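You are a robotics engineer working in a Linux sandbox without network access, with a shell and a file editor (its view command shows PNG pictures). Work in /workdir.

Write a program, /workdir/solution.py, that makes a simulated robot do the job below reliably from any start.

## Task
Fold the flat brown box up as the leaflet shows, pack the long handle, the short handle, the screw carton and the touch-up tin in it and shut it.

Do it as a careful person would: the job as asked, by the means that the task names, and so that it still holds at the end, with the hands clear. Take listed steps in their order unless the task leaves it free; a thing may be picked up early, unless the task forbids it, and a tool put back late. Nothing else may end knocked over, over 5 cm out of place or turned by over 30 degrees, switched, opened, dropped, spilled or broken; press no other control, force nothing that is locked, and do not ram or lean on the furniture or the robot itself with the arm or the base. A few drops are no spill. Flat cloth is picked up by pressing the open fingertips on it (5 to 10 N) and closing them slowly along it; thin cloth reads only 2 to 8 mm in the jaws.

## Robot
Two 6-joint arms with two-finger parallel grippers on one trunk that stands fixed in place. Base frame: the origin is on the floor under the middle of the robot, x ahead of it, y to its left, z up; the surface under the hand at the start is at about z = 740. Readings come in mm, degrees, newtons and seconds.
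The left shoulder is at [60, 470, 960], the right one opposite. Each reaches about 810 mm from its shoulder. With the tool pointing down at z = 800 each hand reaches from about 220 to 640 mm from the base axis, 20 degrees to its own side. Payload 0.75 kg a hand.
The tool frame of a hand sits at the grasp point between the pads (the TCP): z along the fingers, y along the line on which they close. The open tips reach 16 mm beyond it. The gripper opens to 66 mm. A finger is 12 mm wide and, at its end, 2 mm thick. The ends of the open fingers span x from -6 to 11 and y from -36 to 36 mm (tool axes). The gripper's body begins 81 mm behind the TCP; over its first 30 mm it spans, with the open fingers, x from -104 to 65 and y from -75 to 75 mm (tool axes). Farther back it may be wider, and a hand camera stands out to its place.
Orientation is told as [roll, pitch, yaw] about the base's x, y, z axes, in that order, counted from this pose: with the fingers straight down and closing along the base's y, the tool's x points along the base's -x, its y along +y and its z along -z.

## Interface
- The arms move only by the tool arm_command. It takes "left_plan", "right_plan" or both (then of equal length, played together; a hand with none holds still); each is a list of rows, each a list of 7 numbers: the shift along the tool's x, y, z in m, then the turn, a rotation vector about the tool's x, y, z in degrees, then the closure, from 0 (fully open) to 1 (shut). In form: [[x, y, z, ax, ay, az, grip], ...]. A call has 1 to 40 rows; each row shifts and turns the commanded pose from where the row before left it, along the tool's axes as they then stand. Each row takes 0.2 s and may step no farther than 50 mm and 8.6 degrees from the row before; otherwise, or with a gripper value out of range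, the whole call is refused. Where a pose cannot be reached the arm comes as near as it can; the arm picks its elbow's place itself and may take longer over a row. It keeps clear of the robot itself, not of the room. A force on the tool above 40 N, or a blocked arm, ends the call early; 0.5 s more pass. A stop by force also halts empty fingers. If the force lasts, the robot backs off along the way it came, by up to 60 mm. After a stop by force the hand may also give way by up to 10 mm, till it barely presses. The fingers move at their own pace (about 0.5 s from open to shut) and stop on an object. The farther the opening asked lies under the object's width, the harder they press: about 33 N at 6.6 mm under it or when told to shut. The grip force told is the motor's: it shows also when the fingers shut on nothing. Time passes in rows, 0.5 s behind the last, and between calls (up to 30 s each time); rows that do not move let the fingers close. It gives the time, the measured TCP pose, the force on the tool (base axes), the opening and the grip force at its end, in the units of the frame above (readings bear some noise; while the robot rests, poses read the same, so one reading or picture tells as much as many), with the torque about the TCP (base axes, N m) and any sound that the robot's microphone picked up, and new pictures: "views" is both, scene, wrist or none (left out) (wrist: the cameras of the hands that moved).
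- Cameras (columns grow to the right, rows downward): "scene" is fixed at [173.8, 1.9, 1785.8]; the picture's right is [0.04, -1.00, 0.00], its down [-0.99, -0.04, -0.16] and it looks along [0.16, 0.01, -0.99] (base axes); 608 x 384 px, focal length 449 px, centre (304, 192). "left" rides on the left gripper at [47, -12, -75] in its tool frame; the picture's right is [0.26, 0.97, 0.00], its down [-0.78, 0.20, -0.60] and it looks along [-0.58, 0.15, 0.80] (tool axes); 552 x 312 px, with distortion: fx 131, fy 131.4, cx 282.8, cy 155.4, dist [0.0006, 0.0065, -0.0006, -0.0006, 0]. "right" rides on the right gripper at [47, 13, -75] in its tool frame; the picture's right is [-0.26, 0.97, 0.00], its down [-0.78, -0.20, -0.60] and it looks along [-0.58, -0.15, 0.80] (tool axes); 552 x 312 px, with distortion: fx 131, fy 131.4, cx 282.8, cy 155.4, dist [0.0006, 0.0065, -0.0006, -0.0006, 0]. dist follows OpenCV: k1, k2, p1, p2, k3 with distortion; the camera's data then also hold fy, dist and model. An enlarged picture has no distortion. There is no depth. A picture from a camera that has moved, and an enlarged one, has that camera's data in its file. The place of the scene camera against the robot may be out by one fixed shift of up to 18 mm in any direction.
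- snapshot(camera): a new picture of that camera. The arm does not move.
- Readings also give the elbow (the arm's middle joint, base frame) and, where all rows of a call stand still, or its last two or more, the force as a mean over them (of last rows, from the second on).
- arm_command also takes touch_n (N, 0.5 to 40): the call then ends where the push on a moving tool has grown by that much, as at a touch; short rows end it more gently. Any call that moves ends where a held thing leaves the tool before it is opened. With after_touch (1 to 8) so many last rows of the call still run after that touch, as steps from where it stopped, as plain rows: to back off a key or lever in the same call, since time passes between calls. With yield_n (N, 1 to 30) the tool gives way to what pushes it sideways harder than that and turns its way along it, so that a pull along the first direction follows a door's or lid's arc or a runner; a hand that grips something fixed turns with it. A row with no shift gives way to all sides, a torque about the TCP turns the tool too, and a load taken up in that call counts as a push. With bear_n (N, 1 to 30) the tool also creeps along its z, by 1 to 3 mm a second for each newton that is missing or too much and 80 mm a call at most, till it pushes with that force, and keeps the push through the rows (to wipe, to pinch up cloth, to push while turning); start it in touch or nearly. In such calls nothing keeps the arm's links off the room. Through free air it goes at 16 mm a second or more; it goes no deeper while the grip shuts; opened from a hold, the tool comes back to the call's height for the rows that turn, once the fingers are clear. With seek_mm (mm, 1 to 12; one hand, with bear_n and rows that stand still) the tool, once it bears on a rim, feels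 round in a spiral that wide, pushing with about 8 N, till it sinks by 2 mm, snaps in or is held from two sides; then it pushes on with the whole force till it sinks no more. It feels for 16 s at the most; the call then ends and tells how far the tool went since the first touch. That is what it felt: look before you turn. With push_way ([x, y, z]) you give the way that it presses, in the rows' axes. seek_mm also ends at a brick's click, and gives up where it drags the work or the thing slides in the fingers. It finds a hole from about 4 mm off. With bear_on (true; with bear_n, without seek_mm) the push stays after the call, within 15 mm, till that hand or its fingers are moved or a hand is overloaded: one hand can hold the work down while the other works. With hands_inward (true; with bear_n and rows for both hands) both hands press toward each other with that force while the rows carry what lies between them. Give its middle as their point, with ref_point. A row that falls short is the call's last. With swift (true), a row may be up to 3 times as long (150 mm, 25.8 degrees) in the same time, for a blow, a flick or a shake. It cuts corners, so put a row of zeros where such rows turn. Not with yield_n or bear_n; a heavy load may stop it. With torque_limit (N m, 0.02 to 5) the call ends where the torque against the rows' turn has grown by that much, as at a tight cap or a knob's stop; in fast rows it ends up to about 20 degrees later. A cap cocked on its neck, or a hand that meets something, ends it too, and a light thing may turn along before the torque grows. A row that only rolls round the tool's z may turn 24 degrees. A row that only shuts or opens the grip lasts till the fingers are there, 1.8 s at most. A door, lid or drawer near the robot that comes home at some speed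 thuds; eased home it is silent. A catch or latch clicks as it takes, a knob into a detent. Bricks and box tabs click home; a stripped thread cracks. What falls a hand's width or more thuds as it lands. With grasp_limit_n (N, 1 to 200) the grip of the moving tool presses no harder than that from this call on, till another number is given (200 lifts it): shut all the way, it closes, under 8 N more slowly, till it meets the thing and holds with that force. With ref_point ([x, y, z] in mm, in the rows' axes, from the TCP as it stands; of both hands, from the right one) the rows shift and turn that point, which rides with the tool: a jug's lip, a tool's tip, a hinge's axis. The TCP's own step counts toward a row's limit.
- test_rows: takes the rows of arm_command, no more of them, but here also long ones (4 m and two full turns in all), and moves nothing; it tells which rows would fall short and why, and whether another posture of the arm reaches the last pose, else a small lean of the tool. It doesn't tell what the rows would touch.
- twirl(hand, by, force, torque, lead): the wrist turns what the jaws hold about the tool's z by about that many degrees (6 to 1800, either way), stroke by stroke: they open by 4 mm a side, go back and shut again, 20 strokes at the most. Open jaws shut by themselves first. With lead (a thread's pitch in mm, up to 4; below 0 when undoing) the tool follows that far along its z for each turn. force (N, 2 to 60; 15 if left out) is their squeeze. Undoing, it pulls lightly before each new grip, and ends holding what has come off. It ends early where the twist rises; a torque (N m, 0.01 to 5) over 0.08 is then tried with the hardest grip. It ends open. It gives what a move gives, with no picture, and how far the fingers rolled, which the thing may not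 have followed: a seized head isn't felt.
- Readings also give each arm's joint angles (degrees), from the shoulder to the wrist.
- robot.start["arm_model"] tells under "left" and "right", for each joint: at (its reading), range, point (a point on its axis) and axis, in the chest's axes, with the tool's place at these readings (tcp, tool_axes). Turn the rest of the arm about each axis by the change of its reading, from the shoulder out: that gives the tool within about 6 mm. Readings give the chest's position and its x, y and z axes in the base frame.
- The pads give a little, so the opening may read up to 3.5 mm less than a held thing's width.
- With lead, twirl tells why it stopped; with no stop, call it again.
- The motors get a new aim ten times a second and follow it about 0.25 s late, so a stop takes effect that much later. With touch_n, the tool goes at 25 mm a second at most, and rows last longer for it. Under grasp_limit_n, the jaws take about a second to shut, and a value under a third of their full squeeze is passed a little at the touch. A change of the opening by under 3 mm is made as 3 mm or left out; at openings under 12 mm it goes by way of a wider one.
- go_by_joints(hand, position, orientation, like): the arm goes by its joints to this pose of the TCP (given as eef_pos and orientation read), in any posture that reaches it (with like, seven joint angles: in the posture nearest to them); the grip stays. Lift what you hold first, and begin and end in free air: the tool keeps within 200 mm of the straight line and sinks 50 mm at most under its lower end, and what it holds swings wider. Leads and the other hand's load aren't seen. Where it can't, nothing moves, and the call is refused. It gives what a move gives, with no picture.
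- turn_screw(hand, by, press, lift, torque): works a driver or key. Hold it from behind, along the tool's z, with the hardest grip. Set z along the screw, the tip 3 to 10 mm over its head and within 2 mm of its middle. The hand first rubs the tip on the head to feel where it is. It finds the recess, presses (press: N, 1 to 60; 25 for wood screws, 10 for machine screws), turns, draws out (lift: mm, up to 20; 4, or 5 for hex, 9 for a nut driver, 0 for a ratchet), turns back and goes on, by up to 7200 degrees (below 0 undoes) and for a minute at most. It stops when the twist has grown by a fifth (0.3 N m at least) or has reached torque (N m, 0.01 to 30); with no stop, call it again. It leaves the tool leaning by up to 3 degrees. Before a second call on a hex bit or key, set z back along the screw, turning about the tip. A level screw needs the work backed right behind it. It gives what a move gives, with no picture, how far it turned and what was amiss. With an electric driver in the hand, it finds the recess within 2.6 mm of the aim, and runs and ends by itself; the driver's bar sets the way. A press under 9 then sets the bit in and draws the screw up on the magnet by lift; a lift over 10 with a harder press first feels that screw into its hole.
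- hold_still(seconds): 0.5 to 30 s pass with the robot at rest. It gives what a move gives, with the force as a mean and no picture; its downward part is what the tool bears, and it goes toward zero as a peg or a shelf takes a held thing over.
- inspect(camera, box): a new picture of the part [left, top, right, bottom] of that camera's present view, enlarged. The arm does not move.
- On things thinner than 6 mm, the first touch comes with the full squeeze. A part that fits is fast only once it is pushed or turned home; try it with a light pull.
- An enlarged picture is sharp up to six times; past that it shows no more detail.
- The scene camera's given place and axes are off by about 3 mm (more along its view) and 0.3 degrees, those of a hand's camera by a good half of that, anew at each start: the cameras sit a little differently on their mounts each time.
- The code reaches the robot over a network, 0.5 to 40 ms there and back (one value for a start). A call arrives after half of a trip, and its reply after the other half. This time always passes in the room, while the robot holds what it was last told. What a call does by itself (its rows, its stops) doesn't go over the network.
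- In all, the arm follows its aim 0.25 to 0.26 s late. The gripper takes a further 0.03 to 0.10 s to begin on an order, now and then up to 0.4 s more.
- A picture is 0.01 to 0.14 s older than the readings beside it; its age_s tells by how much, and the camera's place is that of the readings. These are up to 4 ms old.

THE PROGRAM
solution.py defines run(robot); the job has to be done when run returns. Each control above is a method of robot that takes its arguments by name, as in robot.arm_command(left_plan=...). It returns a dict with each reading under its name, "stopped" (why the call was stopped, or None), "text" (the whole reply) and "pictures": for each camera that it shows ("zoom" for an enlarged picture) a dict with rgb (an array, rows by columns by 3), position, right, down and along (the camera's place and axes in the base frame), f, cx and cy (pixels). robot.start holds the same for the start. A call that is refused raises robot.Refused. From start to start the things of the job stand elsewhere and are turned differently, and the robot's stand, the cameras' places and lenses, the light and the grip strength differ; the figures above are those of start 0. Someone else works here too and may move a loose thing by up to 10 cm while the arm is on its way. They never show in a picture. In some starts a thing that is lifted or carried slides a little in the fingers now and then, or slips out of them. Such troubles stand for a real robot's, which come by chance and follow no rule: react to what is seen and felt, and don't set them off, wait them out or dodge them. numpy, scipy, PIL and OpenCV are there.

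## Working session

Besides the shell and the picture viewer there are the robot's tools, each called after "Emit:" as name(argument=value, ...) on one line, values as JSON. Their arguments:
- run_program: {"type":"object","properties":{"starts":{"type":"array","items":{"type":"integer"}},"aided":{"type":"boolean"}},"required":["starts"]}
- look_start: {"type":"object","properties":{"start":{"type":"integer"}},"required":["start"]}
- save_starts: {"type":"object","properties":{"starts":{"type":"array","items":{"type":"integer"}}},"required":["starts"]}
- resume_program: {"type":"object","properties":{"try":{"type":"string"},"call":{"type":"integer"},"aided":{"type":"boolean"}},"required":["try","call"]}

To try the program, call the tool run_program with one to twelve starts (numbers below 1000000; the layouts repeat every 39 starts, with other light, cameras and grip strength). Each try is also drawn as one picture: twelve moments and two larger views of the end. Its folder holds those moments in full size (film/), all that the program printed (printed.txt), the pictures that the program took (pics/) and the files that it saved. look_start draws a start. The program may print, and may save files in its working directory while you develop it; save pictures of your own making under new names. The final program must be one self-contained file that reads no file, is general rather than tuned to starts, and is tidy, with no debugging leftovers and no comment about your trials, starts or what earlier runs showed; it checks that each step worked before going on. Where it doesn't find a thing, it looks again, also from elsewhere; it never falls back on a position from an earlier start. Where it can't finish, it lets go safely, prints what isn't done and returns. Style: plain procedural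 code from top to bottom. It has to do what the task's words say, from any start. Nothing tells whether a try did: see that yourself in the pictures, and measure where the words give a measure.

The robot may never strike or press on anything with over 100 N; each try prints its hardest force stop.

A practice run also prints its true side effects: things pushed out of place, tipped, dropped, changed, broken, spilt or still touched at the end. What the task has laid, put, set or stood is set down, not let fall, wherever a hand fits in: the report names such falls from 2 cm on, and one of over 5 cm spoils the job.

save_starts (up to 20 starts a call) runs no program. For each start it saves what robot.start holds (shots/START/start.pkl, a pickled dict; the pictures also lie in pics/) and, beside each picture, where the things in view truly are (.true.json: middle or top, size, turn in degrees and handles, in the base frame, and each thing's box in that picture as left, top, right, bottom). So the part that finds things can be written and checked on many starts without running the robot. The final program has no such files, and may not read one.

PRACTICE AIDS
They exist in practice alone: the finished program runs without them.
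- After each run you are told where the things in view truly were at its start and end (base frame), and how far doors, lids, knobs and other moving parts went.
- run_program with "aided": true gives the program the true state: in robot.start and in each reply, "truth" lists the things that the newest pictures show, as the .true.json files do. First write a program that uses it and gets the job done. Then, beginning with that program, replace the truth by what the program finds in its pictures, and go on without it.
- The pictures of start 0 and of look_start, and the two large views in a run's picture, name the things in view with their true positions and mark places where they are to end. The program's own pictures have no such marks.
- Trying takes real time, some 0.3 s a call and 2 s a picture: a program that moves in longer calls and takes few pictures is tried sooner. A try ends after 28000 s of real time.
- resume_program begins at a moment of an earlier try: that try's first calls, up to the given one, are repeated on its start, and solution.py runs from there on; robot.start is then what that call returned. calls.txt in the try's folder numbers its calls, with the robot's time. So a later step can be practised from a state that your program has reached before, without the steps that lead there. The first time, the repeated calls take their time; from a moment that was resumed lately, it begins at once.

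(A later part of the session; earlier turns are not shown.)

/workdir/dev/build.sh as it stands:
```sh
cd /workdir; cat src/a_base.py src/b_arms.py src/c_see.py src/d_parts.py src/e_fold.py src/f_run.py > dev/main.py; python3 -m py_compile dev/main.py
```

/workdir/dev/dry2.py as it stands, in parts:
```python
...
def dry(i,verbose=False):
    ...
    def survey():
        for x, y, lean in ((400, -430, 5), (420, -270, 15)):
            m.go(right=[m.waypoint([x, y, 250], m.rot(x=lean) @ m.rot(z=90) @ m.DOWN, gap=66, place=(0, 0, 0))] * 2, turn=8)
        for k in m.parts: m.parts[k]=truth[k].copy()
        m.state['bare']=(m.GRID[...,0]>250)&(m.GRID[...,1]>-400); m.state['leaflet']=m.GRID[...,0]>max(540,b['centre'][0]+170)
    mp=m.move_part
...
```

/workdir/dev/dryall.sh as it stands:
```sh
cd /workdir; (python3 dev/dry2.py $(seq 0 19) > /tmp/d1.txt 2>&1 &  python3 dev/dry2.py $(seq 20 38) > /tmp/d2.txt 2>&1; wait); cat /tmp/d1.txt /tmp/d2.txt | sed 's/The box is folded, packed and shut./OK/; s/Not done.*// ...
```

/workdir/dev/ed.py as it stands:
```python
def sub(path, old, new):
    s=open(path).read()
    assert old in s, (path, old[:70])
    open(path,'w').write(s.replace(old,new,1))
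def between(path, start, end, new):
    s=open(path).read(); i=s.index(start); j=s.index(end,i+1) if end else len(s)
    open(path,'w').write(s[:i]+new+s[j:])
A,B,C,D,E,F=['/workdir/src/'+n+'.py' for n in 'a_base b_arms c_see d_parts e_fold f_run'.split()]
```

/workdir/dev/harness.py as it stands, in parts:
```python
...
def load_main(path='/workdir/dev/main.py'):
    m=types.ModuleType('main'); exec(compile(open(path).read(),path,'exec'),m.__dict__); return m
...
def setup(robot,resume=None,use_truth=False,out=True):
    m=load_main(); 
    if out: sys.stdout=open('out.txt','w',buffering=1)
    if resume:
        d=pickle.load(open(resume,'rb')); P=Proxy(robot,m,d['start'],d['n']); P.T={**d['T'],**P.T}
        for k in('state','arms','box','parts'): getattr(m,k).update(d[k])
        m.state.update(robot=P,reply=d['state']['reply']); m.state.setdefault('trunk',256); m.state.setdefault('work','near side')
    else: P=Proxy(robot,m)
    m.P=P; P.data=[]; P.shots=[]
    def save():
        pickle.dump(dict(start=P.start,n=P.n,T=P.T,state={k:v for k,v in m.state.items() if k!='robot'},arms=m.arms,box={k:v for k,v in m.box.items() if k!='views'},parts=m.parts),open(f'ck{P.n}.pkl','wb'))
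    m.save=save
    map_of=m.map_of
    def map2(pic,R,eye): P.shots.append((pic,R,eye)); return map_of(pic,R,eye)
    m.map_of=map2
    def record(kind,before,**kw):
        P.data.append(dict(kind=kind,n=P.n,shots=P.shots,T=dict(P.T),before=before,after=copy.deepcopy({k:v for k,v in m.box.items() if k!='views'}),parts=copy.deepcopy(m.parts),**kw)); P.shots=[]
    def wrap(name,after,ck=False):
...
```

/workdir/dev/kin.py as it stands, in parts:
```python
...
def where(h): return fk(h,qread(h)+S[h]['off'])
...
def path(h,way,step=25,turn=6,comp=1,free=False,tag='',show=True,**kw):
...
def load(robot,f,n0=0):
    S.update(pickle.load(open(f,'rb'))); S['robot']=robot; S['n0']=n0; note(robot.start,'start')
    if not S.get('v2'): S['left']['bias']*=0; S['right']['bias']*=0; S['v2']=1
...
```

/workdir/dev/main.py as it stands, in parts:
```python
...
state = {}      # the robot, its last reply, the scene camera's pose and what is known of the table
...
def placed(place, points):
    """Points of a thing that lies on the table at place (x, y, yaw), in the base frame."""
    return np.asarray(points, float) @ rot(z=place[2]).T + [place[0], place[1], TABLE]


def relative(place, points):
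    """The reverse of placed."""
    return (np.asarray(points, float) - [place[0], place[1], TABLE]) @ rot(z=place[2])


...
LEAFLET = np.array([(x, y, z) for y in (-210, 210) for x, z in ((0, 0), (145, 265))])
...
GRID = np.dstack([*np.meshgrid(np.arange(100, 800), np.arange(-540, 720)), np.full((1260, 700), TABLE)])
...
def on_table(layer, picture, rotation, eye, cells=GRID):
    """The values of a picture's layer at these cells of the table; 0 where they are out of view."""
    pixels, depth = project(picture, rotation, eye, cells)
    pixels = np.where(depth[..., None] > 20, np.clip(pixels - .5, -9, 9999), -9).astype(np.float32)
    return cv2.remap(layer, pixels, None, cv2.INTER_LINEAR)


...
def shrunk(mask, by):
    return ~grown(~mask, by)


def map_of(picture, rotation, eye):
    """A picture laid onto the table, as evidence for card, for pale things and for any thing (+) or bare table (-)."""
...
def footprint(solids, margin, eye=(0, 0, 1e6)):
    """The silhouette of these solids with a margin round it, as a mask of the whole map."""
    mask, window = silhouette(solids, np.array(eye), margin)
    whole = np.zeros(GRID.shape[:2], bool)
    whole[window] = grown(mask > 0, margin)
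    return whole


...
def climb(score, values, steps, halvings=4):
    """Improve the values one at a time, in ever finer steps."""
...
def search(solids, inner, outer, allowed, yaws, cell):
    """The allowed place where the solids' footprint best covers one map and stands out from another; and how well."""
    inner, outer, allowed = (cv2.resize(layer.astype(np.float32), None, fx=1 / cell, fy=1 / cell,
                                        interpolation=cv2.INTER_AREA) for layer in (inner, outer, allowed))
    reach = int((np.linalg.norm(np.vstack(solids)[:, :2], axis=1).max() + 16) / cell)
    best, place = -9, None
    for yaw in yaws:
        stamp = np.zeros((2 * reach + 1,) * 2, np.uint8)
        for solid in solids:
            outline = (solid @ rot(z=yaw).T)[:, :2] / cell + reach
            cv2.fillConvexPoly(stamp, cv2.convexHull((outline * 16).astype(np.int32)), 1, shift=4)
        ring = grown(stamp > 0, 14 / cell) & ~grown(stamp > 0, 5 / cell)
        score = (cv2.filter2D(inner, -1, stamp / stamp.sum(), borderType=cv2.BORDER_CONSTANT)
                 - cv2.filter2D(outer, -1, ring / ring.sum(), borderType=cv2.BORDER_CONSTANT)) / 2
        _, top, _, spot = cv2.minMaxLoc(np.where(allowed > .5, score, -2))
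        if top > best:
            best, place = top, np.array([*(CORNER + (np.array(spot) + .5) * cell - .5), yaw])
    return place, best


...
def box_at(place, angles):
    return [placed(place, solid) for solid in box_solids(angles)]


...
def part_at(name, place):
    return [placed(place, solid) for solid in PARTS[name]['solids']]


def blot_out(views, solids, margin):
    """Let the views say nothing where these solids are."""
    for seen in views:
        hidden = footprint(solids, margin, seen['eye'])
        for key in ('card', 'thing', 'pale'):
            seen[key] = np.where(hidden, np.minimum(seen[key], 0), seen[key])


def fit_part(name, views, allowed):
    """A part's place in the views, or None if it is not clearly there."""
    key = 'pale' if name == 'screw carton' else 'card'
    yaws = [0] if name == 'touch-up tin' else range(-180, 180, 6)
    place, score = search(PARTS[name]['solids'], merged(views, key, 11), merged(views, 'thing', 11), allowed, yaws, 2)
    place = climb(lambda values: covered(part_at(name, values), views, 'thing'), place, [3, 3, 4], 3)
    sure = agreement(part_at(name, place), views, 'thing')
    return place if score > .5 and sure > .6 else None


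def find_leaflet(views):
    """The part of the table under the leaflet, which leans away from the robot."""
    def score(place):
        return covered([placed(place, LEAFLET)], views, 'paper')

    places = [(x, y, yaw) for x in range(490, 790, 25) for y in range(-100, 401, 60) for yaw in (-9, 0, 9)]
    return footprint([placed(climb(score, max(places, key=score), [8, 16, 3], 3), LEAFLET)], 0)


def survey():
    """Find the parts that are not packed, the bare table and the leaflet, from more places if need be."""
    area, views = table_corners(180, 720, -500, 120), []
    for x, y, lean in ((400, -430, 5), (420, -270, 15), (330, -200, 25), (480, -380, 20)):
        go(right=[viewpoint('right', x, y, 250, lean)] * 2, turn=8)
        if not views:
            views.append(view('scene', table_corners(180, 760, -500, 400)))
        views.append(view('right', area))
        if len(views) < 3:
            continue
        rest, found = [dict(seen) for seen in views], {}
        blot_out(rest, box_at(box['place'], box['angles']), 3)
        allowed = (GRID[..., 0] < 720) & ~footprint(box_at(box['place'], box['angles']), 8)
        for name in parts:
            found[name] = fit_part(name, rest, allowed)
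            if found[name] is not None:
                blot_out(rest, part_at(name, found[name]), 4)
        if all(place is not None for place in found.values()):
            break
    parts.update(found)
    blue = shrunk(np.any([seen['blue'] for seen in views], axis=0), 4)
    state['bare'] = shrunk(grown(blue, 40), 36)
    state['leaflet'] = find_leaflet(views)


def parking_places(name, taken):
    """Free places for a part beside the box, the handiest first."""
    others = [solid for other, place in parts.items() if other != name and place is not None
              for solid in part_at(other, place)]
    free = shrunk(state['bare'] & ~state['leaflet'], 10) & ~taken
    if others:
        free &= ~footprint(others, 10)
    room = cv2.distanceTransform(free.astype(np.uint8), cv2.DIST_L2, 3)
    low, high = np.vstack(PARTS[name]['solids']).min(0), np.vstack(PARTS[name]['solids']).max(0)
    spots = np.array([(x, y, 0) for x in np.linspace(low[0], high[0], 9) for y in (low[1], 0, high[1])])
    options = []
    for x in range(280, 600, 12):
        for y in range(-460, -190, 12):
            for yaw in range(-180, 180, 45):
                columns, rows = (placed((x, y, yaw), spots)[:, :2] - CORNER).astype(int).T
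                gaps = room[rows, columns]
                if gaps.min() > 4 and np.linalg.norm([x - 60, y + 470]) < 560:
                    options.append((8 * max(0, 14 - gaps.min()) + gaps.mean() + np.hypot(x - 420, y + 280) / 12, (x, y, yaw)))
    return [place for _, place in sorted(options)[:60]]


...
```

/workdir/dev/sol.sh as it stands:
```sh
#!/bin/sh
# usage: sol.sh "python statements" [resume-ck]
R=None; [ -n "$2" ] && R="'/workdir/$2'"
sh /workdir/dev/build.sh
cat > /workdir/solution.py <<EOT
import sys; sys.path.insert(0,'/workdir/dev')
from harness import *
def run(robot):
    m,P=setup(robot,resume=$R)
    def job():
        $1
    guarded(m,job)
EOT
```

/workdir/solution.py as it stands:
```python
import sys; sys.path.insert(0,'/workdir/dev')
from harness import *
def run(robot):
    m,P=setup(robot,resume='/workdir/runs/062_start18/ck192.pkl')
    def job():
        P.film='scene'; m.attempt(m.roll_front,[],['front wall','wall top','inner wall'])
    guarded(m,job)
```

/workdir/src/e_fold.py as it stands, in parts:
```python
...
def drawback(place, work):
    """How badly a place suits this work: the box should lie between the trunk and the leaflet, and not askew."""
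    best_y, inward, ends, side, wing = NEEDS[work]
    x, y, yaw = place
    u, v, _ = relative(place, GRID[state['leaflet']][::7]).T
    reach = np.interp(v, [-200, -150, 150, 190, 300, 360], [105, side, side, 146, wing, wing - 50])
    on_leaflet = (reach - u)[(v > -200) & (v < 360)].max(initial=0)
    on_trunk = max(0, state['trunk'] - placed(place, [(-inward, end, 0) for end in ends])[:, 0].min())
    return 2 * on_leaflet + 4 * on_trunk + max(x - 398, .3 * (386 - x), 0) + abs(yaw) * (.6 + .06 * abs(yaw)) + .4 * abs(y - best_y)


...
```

```bash
cd /workdir && cat > /tmp/e.py <<'EOF'
from ed import *
sub(C if False else D,'''    """The part of the table under the leaflet, which leans away from the robot."""''','''    """The place of the leaflet's foot. It leans away from the robot."""''')
sub(D,"    return footprint([placed(climb(score, max(places, key=score), [8, 16, 3], 3), LEAFLET)], 0)","    return climb(score, max(places, key=score), [8, 16, 3], 3)")
sub(D,"shrunk(state['bare'] & ~state['leaflet'], 10)","shrunk(state['bare'] & ~footprint([placed(state['leaflet'], LEAFLET)], 0), 10)")
sub(E,"relative(place, GRID[state['leaflet']][::7]).T","relative(place, placed(state['leaflet'], np.linspace(LEAFLET[0], LEAFLET[2], 85))).T")
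sub('/workdir/dev/harness.py',"m.state.setdefault('work','near side')","""m.state.setdefault('work','near side')
        L=m.state.get('leaflet')
        if L is not None and L.ndim==2:
            ys=np.where(L.any(1))[0][40:-40]; k,c=np.polyfit(ys-540,L[ys].argmax(1)+100,1); m.state['leaflet']=np.array([c+k*(ys.mean()-540),ys.mean()-540,-np.degrees(np.arctan(k))])""")
sub('/workdir/dev/dry2.py',"m.state['leaflet']=m.GRID[...,0]>max(540,b['centre'][0]+170)","m.state['leaflet']=np.array([max(530,b['centre'][0]+170),100,(i%3-1)*8])")
EOF
PYTHONPATH=dev python3 /tmp/e.py && sh dev/build.sh && cat dev/partre.py && cat > /tmp/s10.py <<'EOF'
import sys,pickle; sys.path.insert(0,'/workdir/dev')
from harness import *
import cv2
m=load_main(); D=pickle.load(open('/workdir/runs/067_start10/data.pkl','rb'))
S=[d for d in D if d['kind']=='survey']
d=S[0]; print(d['n'],len(d['shots']),d['T']['long handle'])
rows=[]
for d in (S[0],S[3]):
    ims=[]
    for pic,R,eye in d['shots']:
        rgb=m.on_table(pic['rgb'],pic,R,eye)[540-260:540+20,40:260]
        seen=m.map_of(pic,R,eye)
        c=np.clip(128+127*seen['card'][540-260:540+20,40:260],0,255).astype(np.uint8)
        ims.append(np.vstack([rgb,np.dstack([c]*3)]))
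    while len(ims)<5: ims.append(ims[0]*0)
    rows.append(np.hstack(ims))
cv2.imwrite('/tmp/a.png',np.vstack(rows)[...,::-1])
EOF
python3 /tmp/s10.py
```

```text
"replay look_at_part fits: python3 dev/partre.py 'runs/06[12]*'"
import sys,glob,time,cv2; sys.path.insert(0,'/workdir/dev')
from harness import *
m=load_main(); E={}
for run in sorted(glob.glob(sys.argv[1])):
    try: D=pickle.load(open(run+'/data.pkl','rb'))
    except Exception as e: continue
    prev=None
    for d in D:
        if d['kind']=='look_at_part' and prev and prev['parts'].get(d['args'][0]) is not None and d['args'][0] in d['T']:
            n=d['args'][0]; t=d['T'][n]; m.box.update(d['before']); m.parts.clear(); m.parts.update(copy.deepcopy(d['parts'])); m.parts[n]=np.array([*t['centre'][:2],t['yaw']])+[4,-4,3]
            m.view=lambda *a:m.map_of(*d['shots'][0]); m.look_at_part(n); p=m.parts[n]; per=360 if 'handle' in n else 180
            E.setdefault(n,[]).append('None' if p is None else f([*(p[:2]-t['centre'][:2]),0 if 'tin' in n else (p[2]-t['yaw']+per/2)%per-per/2]))
        prev=d
for n in E: print(n,*E[n])
32 5 {'name': 'long handle', 'centre': [227.0, -133.0, 748.0], 'size': [144.0, 40.0, 16.0], 'yaw': 15.0, 'tilt': 0, 'foot_top_z': [740.0, 756.0]}
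```

View /tmp/a.png

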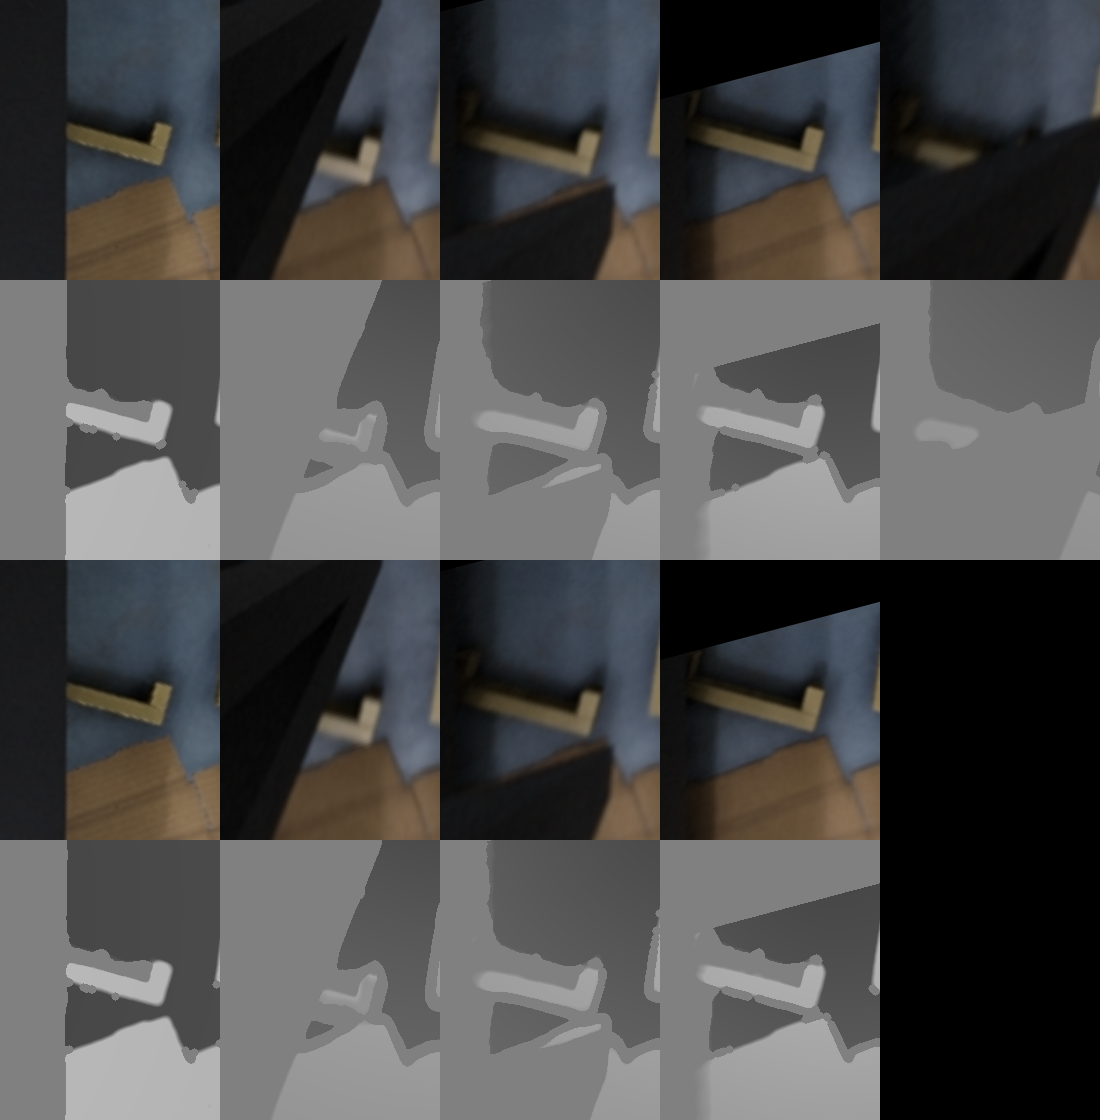

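```bash
cd /workdir && cat > dev/surre.py <<'EOF'
"replay surveys: scores of the true parts, and of the best false place"
import sys,glob,time,cv2; sys.path.insert(0,'/workdir/dev')
from harness import *
m=load_main(); out=[]
se,ag=m.search,m.agreement
def s2(*a): r=se(*a); m.sc=r[1]; m.pl=r[0]; return r
def a2(*a): r=ag(*a); m.su=r; return r
m.search,m.agreement=s2,a2
for run in sorted(glob.glob(sys.argv[1])):
    try: D=pickle.load(open(run+'/data.pkl','rb'))
    except Exception as e: continue
    for d in [d for d in D if d['kind']=='survey'][:int(sys.argv[2])]:
        views=[m.map_of(*s) for s in d['shots']]; b=m.box_at(d['before']['place'],d['before']['angles'])
        m.blot_out(views,b,3); allowed=(m.GRID[...,0]<720)&~m.footprint(b,8); t=''
        for n in d['parts']:
            p=m.fit_part(n,views,allowed); T=d['T'][n]; t+=f" {n[:5]} {m.sc:.2f}/{m.su:.2f} e{np.linalg.norm(m.pl[:2]-T['centre'][:2]):.0f}"
            m.blot_out(views,m.part_at(n,p if p is not None else m.pl),4)
            m.fit_part(n,views,allowed); t+=f"({m.sc:.2f}/{m.su:.2f})"
        print(run[-11:],d['n'],len(views),t,flush=True)
EOF
python3 dev/surre.py 'runs/067*' 2
```

```text
067_start10 32 5  long  0.57/0.53 e165(0.55/0.98) short 0.67/0.83 e126(0.51/0.96) screw 0.95/0.84 e4(0.63/0.53) touch 0.95/0.98 e4(0.50/0.79)
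067_start10 45 5  long  0.57/0.53 e165(0.56/0.98) short 0.68/0.84 e126(0.51/0.96) screw 0.96/0.84 e5(0.59/0.52) touch 0.94/0.98 e4(0.50/0.77)
067_start18 28 3  long  0.78/1.00 e6(0.50/0.40) short 0.87/0.92 e6(0.44/-0.07) screw 0.93/0.90 e11(0.48/0.13) touch 0.97/0.99 e9(0.48/-0.14)
067_start30 28 3  long  0.85/1.00 e6(0.53/0.68) short 0.91/0.99 e8(0.44/0.97) screw 0.85/0.81 e6(0.47/-0.04) touch 0.96/1.00 e7(0.48/1.00)
067_start37 28 3  long  0.91/0.99 e6(0.51/0.91) short 0.89/1.00 e6(0.39/0.80) screw 0.95/0.97 e6(0.51/0.01) touch 0.91/1.00 e6(0.47/1.00)
067_start37 60 3  long  0.94/1.00 e4(0.51/0.39) short 0.89/1.00 e6(0.40/0.99) screw 0.94/0.97 e7(0.51/0.04) touch 0.90/1.00 e6(0.46/0.02)
/067_start5 28 3  long  0.88/0.87 e10(0.62/0.77) short 0.96/0.96 e12(0.47/0.95) screw 0.90/0.82 e9(0.57/0.98) touch 0.89/0.90 e12(0.48/0.87)
/067_start5 314 3  long  0.95/0.99 e11(0.58/0.67) short 0.92/0.95 e12(0.44/0.94) screw 0.89/0.95 e11(0.61/0.96) touch 0.89/0.98 e11(0.41/0.98)
/067_start8 28 3  long  0.93/0.99 e4(0.58/0.53) short 0.98/1.00 e5(0.48/1.00) screw 0.75/0.86 e4(0.52/-0.09) touch 0.88/0.94 e3(0.49/0.90)
/067_start8 310 3  long  0.85/0.99 e7(0.57/0.60) short 0.96/0.99 e6(0.45/0.98) screw 0.96/0.96 e7(0.51/-0.06) touch 0.89/0.86 e5(0.49/0.78)
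```

```bash
cd /workdir && cat > /tmp/e.py <<'EOF'
from ed import *
sub(C,'''        score = (cv2.filter2D(inner, -1, stamp / stamp.sum(), borderType=cv2.BORDER_CONSTANT)
                 - cv2.filter2D(outer, -1, ring / ring.sum(), borderType=cv2.BORDER_CONSTANT)) / 2''',
'''        score = (2 * cv2.filter2D(inner, -1, stamp / stamp.sum(), borderType=cv2.BORDER_CONSTANT)
                 - cv2.filter2D(outer, -1, ring / ring.sum(), borderType=cv2.BORDER_CONSTANT)) / 3''')
sub(D,"def fit_part(name, views, allowed):","def fit_part(name, views, allowed, least=.48):")
sub(D,"score > .5 and","score > least and")
sub(D,"rest, found = [dict(seen) for seen in views], {}","rest, found = [dict(seen) for seen in views], dict.fromkeys(parts)")
sub(D,'''        for name in parts:
            found[name] = fit_part(name, rest, allowed)
            if found[name] is not None:
                blot_out(rest, part_at(name, found[name]), 4)
''','''        for least in (.7, .48):     # the clearly seen parts first, so that none is taken for a half hidden one
            for name in [name for name in parts if found[name] is None]:
                found[name] = fit_part(name, rest, allowed, least)
                if found[name] is not None:
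                    blot_out(rest, part_at(name, found[name]), 4)
''')
EOF
PYTHONPATH=dev python3 /tmp/e.py && sh dev/build.sh && python3 dev/surre.py 'runs/06[72]*' 1; python3 dev/partre.py 'runs/06[72]*'
```

```text
062_start13 28 3  long  0.80/0.99 e2(0.60/0.15) short 0.82/0.99 e3(0.60/0.04) screw 0.83/0.80 e7(0.66/0.41) touch 0.96/1.00 e9(0.62/0.13)
062_start18 28 3  long  0.83/1.00 e6(0.63/-0.02) short 0.88/0.90 e6(0.61/-0.07) screw 0.93/0.88 e10(0.65/0.12) touch 0.95/0.98 e7(0.64/-0.15)
062_start26 28 3  long  0.93/1.00 e11(0.63/-0.02) short 0.96/0.97 e7(0.60/-0.04) screw 0.70/0.63 e375(0.70/0.94) touch 0.96/1.00 e9(0.66/-0.13)
062_start30 28 3  long  0.87/1.00 e6(0.56/-0.02) short 0.94/1.00 e8(0.56/-0.03) screw 0.89/0.75 e4(0.65/-0.06) touch 0.95/0.99 e7(0.62/-0.01)
/062_start5 28 3  long  0.92/0.90 e10(0.59/0.79) short 0.96/0.97 e11(0.30/0.97) screw 0.93/0.83 e7(0.66/0.88) touch 0.90/0.94 e12(0.32/0.92)
067_start10 32 5  long  0.61/0.98 e4(0.60/-0.01) short 0.94/0.97 e4(0.60/-0.05) screw 0.95/0.84 e3(0.70/0.53) touch 0.93/0.98 e4(0.63/-0.08)
067_start18 28 3  long  0.83/1.00 e6(0.63/-0.02) short 0.90/0.92 e6(0.61/-0.07) screw 0.94/0.90 e11(0.65/0.13) touch 0.96/0.99 e9(0.64/-0.14)
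067_start30 28 3  long  0.87/1.00 e6(0.56/-0.02) short 0.93/0.99 e8(0.56/-0.02) screw 0.89/0.80 e4(0.64/-0.07) touch 0.94/1.00 e7(0.61/0.00)
067_start37 28 3  long  0.93/0.99 e6(0.60/0.08) short 0.92/1.00 e6(0.58/0.03) screw 0.95/0.97 e7(0.67/0.03) touch 0.92/1.00 e6(0.63/0.10)
/067_start5 28 3  long  0.91/0.87 e10(0.58/0.77) short 0.96/0.96 e12(0.30/0.95) screw 0.92/0.82 e9(0.66/0.80) touch 0.89/0.90 e12(0.31/0.87)
/067_start8 28 3  long  0.94/0.99 e4(0.47/0.53) short 0.98/1.00 e5(0.31/-0.03) screw 0.73/0.86 e4(0.67/-0.09) touch 0.88/0.94 e3(0.34/-0.14)
long handle [-2 3 0] [-1 4 0] [-2 4 0] [5 2 0] [5 4 0] [4 4 0] [6 6 1] [2 -4 0] [4 3 1] [1 2 0] [-2 2 -0] [6 6 1] [7 4 0] [-5 -1 -1] [-4 2 -1]
short handle [1 4 1] [-2 2 1] [6 4 0] [4 3 0] [6 5 1] [4 -3 -0] [1 4 0] [2 4 1] [-1 2 0] [6 6 1] [6 6 1] [-4 1 -0]
screw carton [1 4 -1] [-3 2 -2] [6 4 1] [5 3 0] [6 10 0] [4 -4 0] [-2 1 -0] [5 9 1] [8 5 -0] [-3 -1 1] [-3 2 0]
touch-up tin [-2 3 0] [6 -0 0] [3 2 0] [8 8 0] [6 1 0] [2 2 0] [-2 0 0] [8 9 0] [8 6 0] [-4 3 0] [-5 2 0]
```

```bash
cd /workdir && cat > /tmp/e.py <<'EOF'
from ed import *
between(C,"        score = (2 * cv2.filter2D","        _, top, _, spot",'''        inside = cv2.filter2D(inner, -1, stamp / stamp.sum(), borderType=cv2.BORDER_CONSTANT)
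        clear = -cv2.filter2D(outer, -1, ring / ring.sum(), borderType=cv2.BORDER_CONSTANT)
        score = (inside + clear) / 4 + np.minimum(inside, clear) / 2
''')
sub(D,"least=.48","least=.42")
sub(D,"(.7, .48)","(.65, .42)")
EOF
PYTHONPATH=dev python3 /tmp/e.py && sh dev/build.sh && python3 dev/surre.py 'runs/06[72]*' 1; python3 dev/partre.py 'runs/06[72]*'
```

```text
062_start13 28 3  long  0.61/0.99 e2(0.38/0.96) short 0.64/0.98 e3(0.29/0.07) screw 0.82/0.80 e5(0.33/0.41) touch 0.95/1.00 e8(0.23/1.00)
062_start18 28 3  long  0.70/1.00 e6(0.36/0.36) short 0.81/0.90 e6(0.32/-0.06) screw 0.91/0.88 e10(0.31/0.50) touch 0.95/0.98 e9(0.28/-0.15)
062_start26 28 3  long  0.91/1.00 e8(0.41/0.51) short 0.96/0.97 e7(0.31/-0.02) screw 0.61/0.94 e18(0.38/0.63) touch 0.93/1.00 e9(0.27/-0.13)
062_start30 28 3  long  0.83/1.00 e7(0.48/0.68) short 0.91/1.00 e8(0.28/-0.03) screw 0.78/0.74 e6(0.30/-0.07) touch 0.95/0.99 e7(0.22/0.99)
/062_start5 28 3  long  0.87/0.90 e10(0.57/0.79) short 0.96/0.97 e11(0.22/0.97) screw 0.87/0.83 e9(0.44/1.00) touch 0.89/0.94 e12(0.23/0.92)
067_start10 32 5  long  0.47/0.98 e4(0.42/0.53) short 0.94/0.97 e4(0.29/-0.06) screw 0.95/0.84 e3(0.54/0.54) touch 0.93/0.98 e4(0.24/-0.11)
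067_start18 28 3  long  0.71/1.00 e6(0.37/0.40) short 0.83/0.93 e6(0.32/-0.07) screw 0.92/0.90 e11(0.31/0.53) touch 0.96/0.99 e9(0.28/-0.15)
067_start30 28 3  long  0.83/1.00 e7(0.48/0.68) short 0.90/0.99 e7(0.28/0.04) screw 0.79/0.81 e6(0.29/-0.07) touch 0.94/1.00 e7(0.21/1.00)
067_start37 28 3  long  0.87/0.99 e6(0.48/0.91) short 0.84/1.00 e6(0.30/0.03) screw 0.95/0.97 e6(0.38/0.85) touch 0.89/1.00 e6(0.25/0.09)
/067_start5 28 3  long  0.85/0.87 e10(0.57/0.77) short 0.95/0.96 e12(0.21/0.95) screw 0.86/0.82 e9(0.44/0.98) touch 0.88/0.90 e14(0.23/0.87)
/067_start8 28 3  long  0.92/0.99 e4(0.42/0.53) short 0.98/1.00 e5(0.22/1.00) screw 0.72/0.86 e4(0.33/0.55) touch 0.87/0.94 e3(0.24/0.90)
long handle [-2 3 0] [-1 4 0] [-2 4 0] [5 2 0] [5 4 0] [4 4 0] [6 6 1] [2 -4 0] [4 3 1] [1 2 0] [-2 1 -0] [6 6 1] [7 4 0] [-5 -1 -1] [-4 1 -0]
short handle [1 4 1] [-2 2 1] [6 4 0] [4 3 0] [7 5 1] [4 -3 -0] [1 4 0] [2 4 1] [-1 2 0] [7 6 1] [6 6 1] [-4 1 0]
screw carton [1 4 -1] [-3 2 -2] [6 4 1] [5 3 0] [6 11 1] [4 -4 0] [-2 1 -0] [5 9 1] [9 6 -0] [-3 -2 -0] [-3 2 0]
touch-up tin [-2 3 0] [6 -0 0] [3 2 0] [8 8 0] [6 1 0] [1 3 0] [-2 0 0] [8 9 0] [8 6 0] [-4 2 0] [-5 2 0]
```

```bash
cd /workdir && sh dev/sol.sh "m.run(P)" && time sh dev/dryall.sh
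```

```text
39
real	1m19.813s
user	2m35.308s
sys	0m0.578s
```

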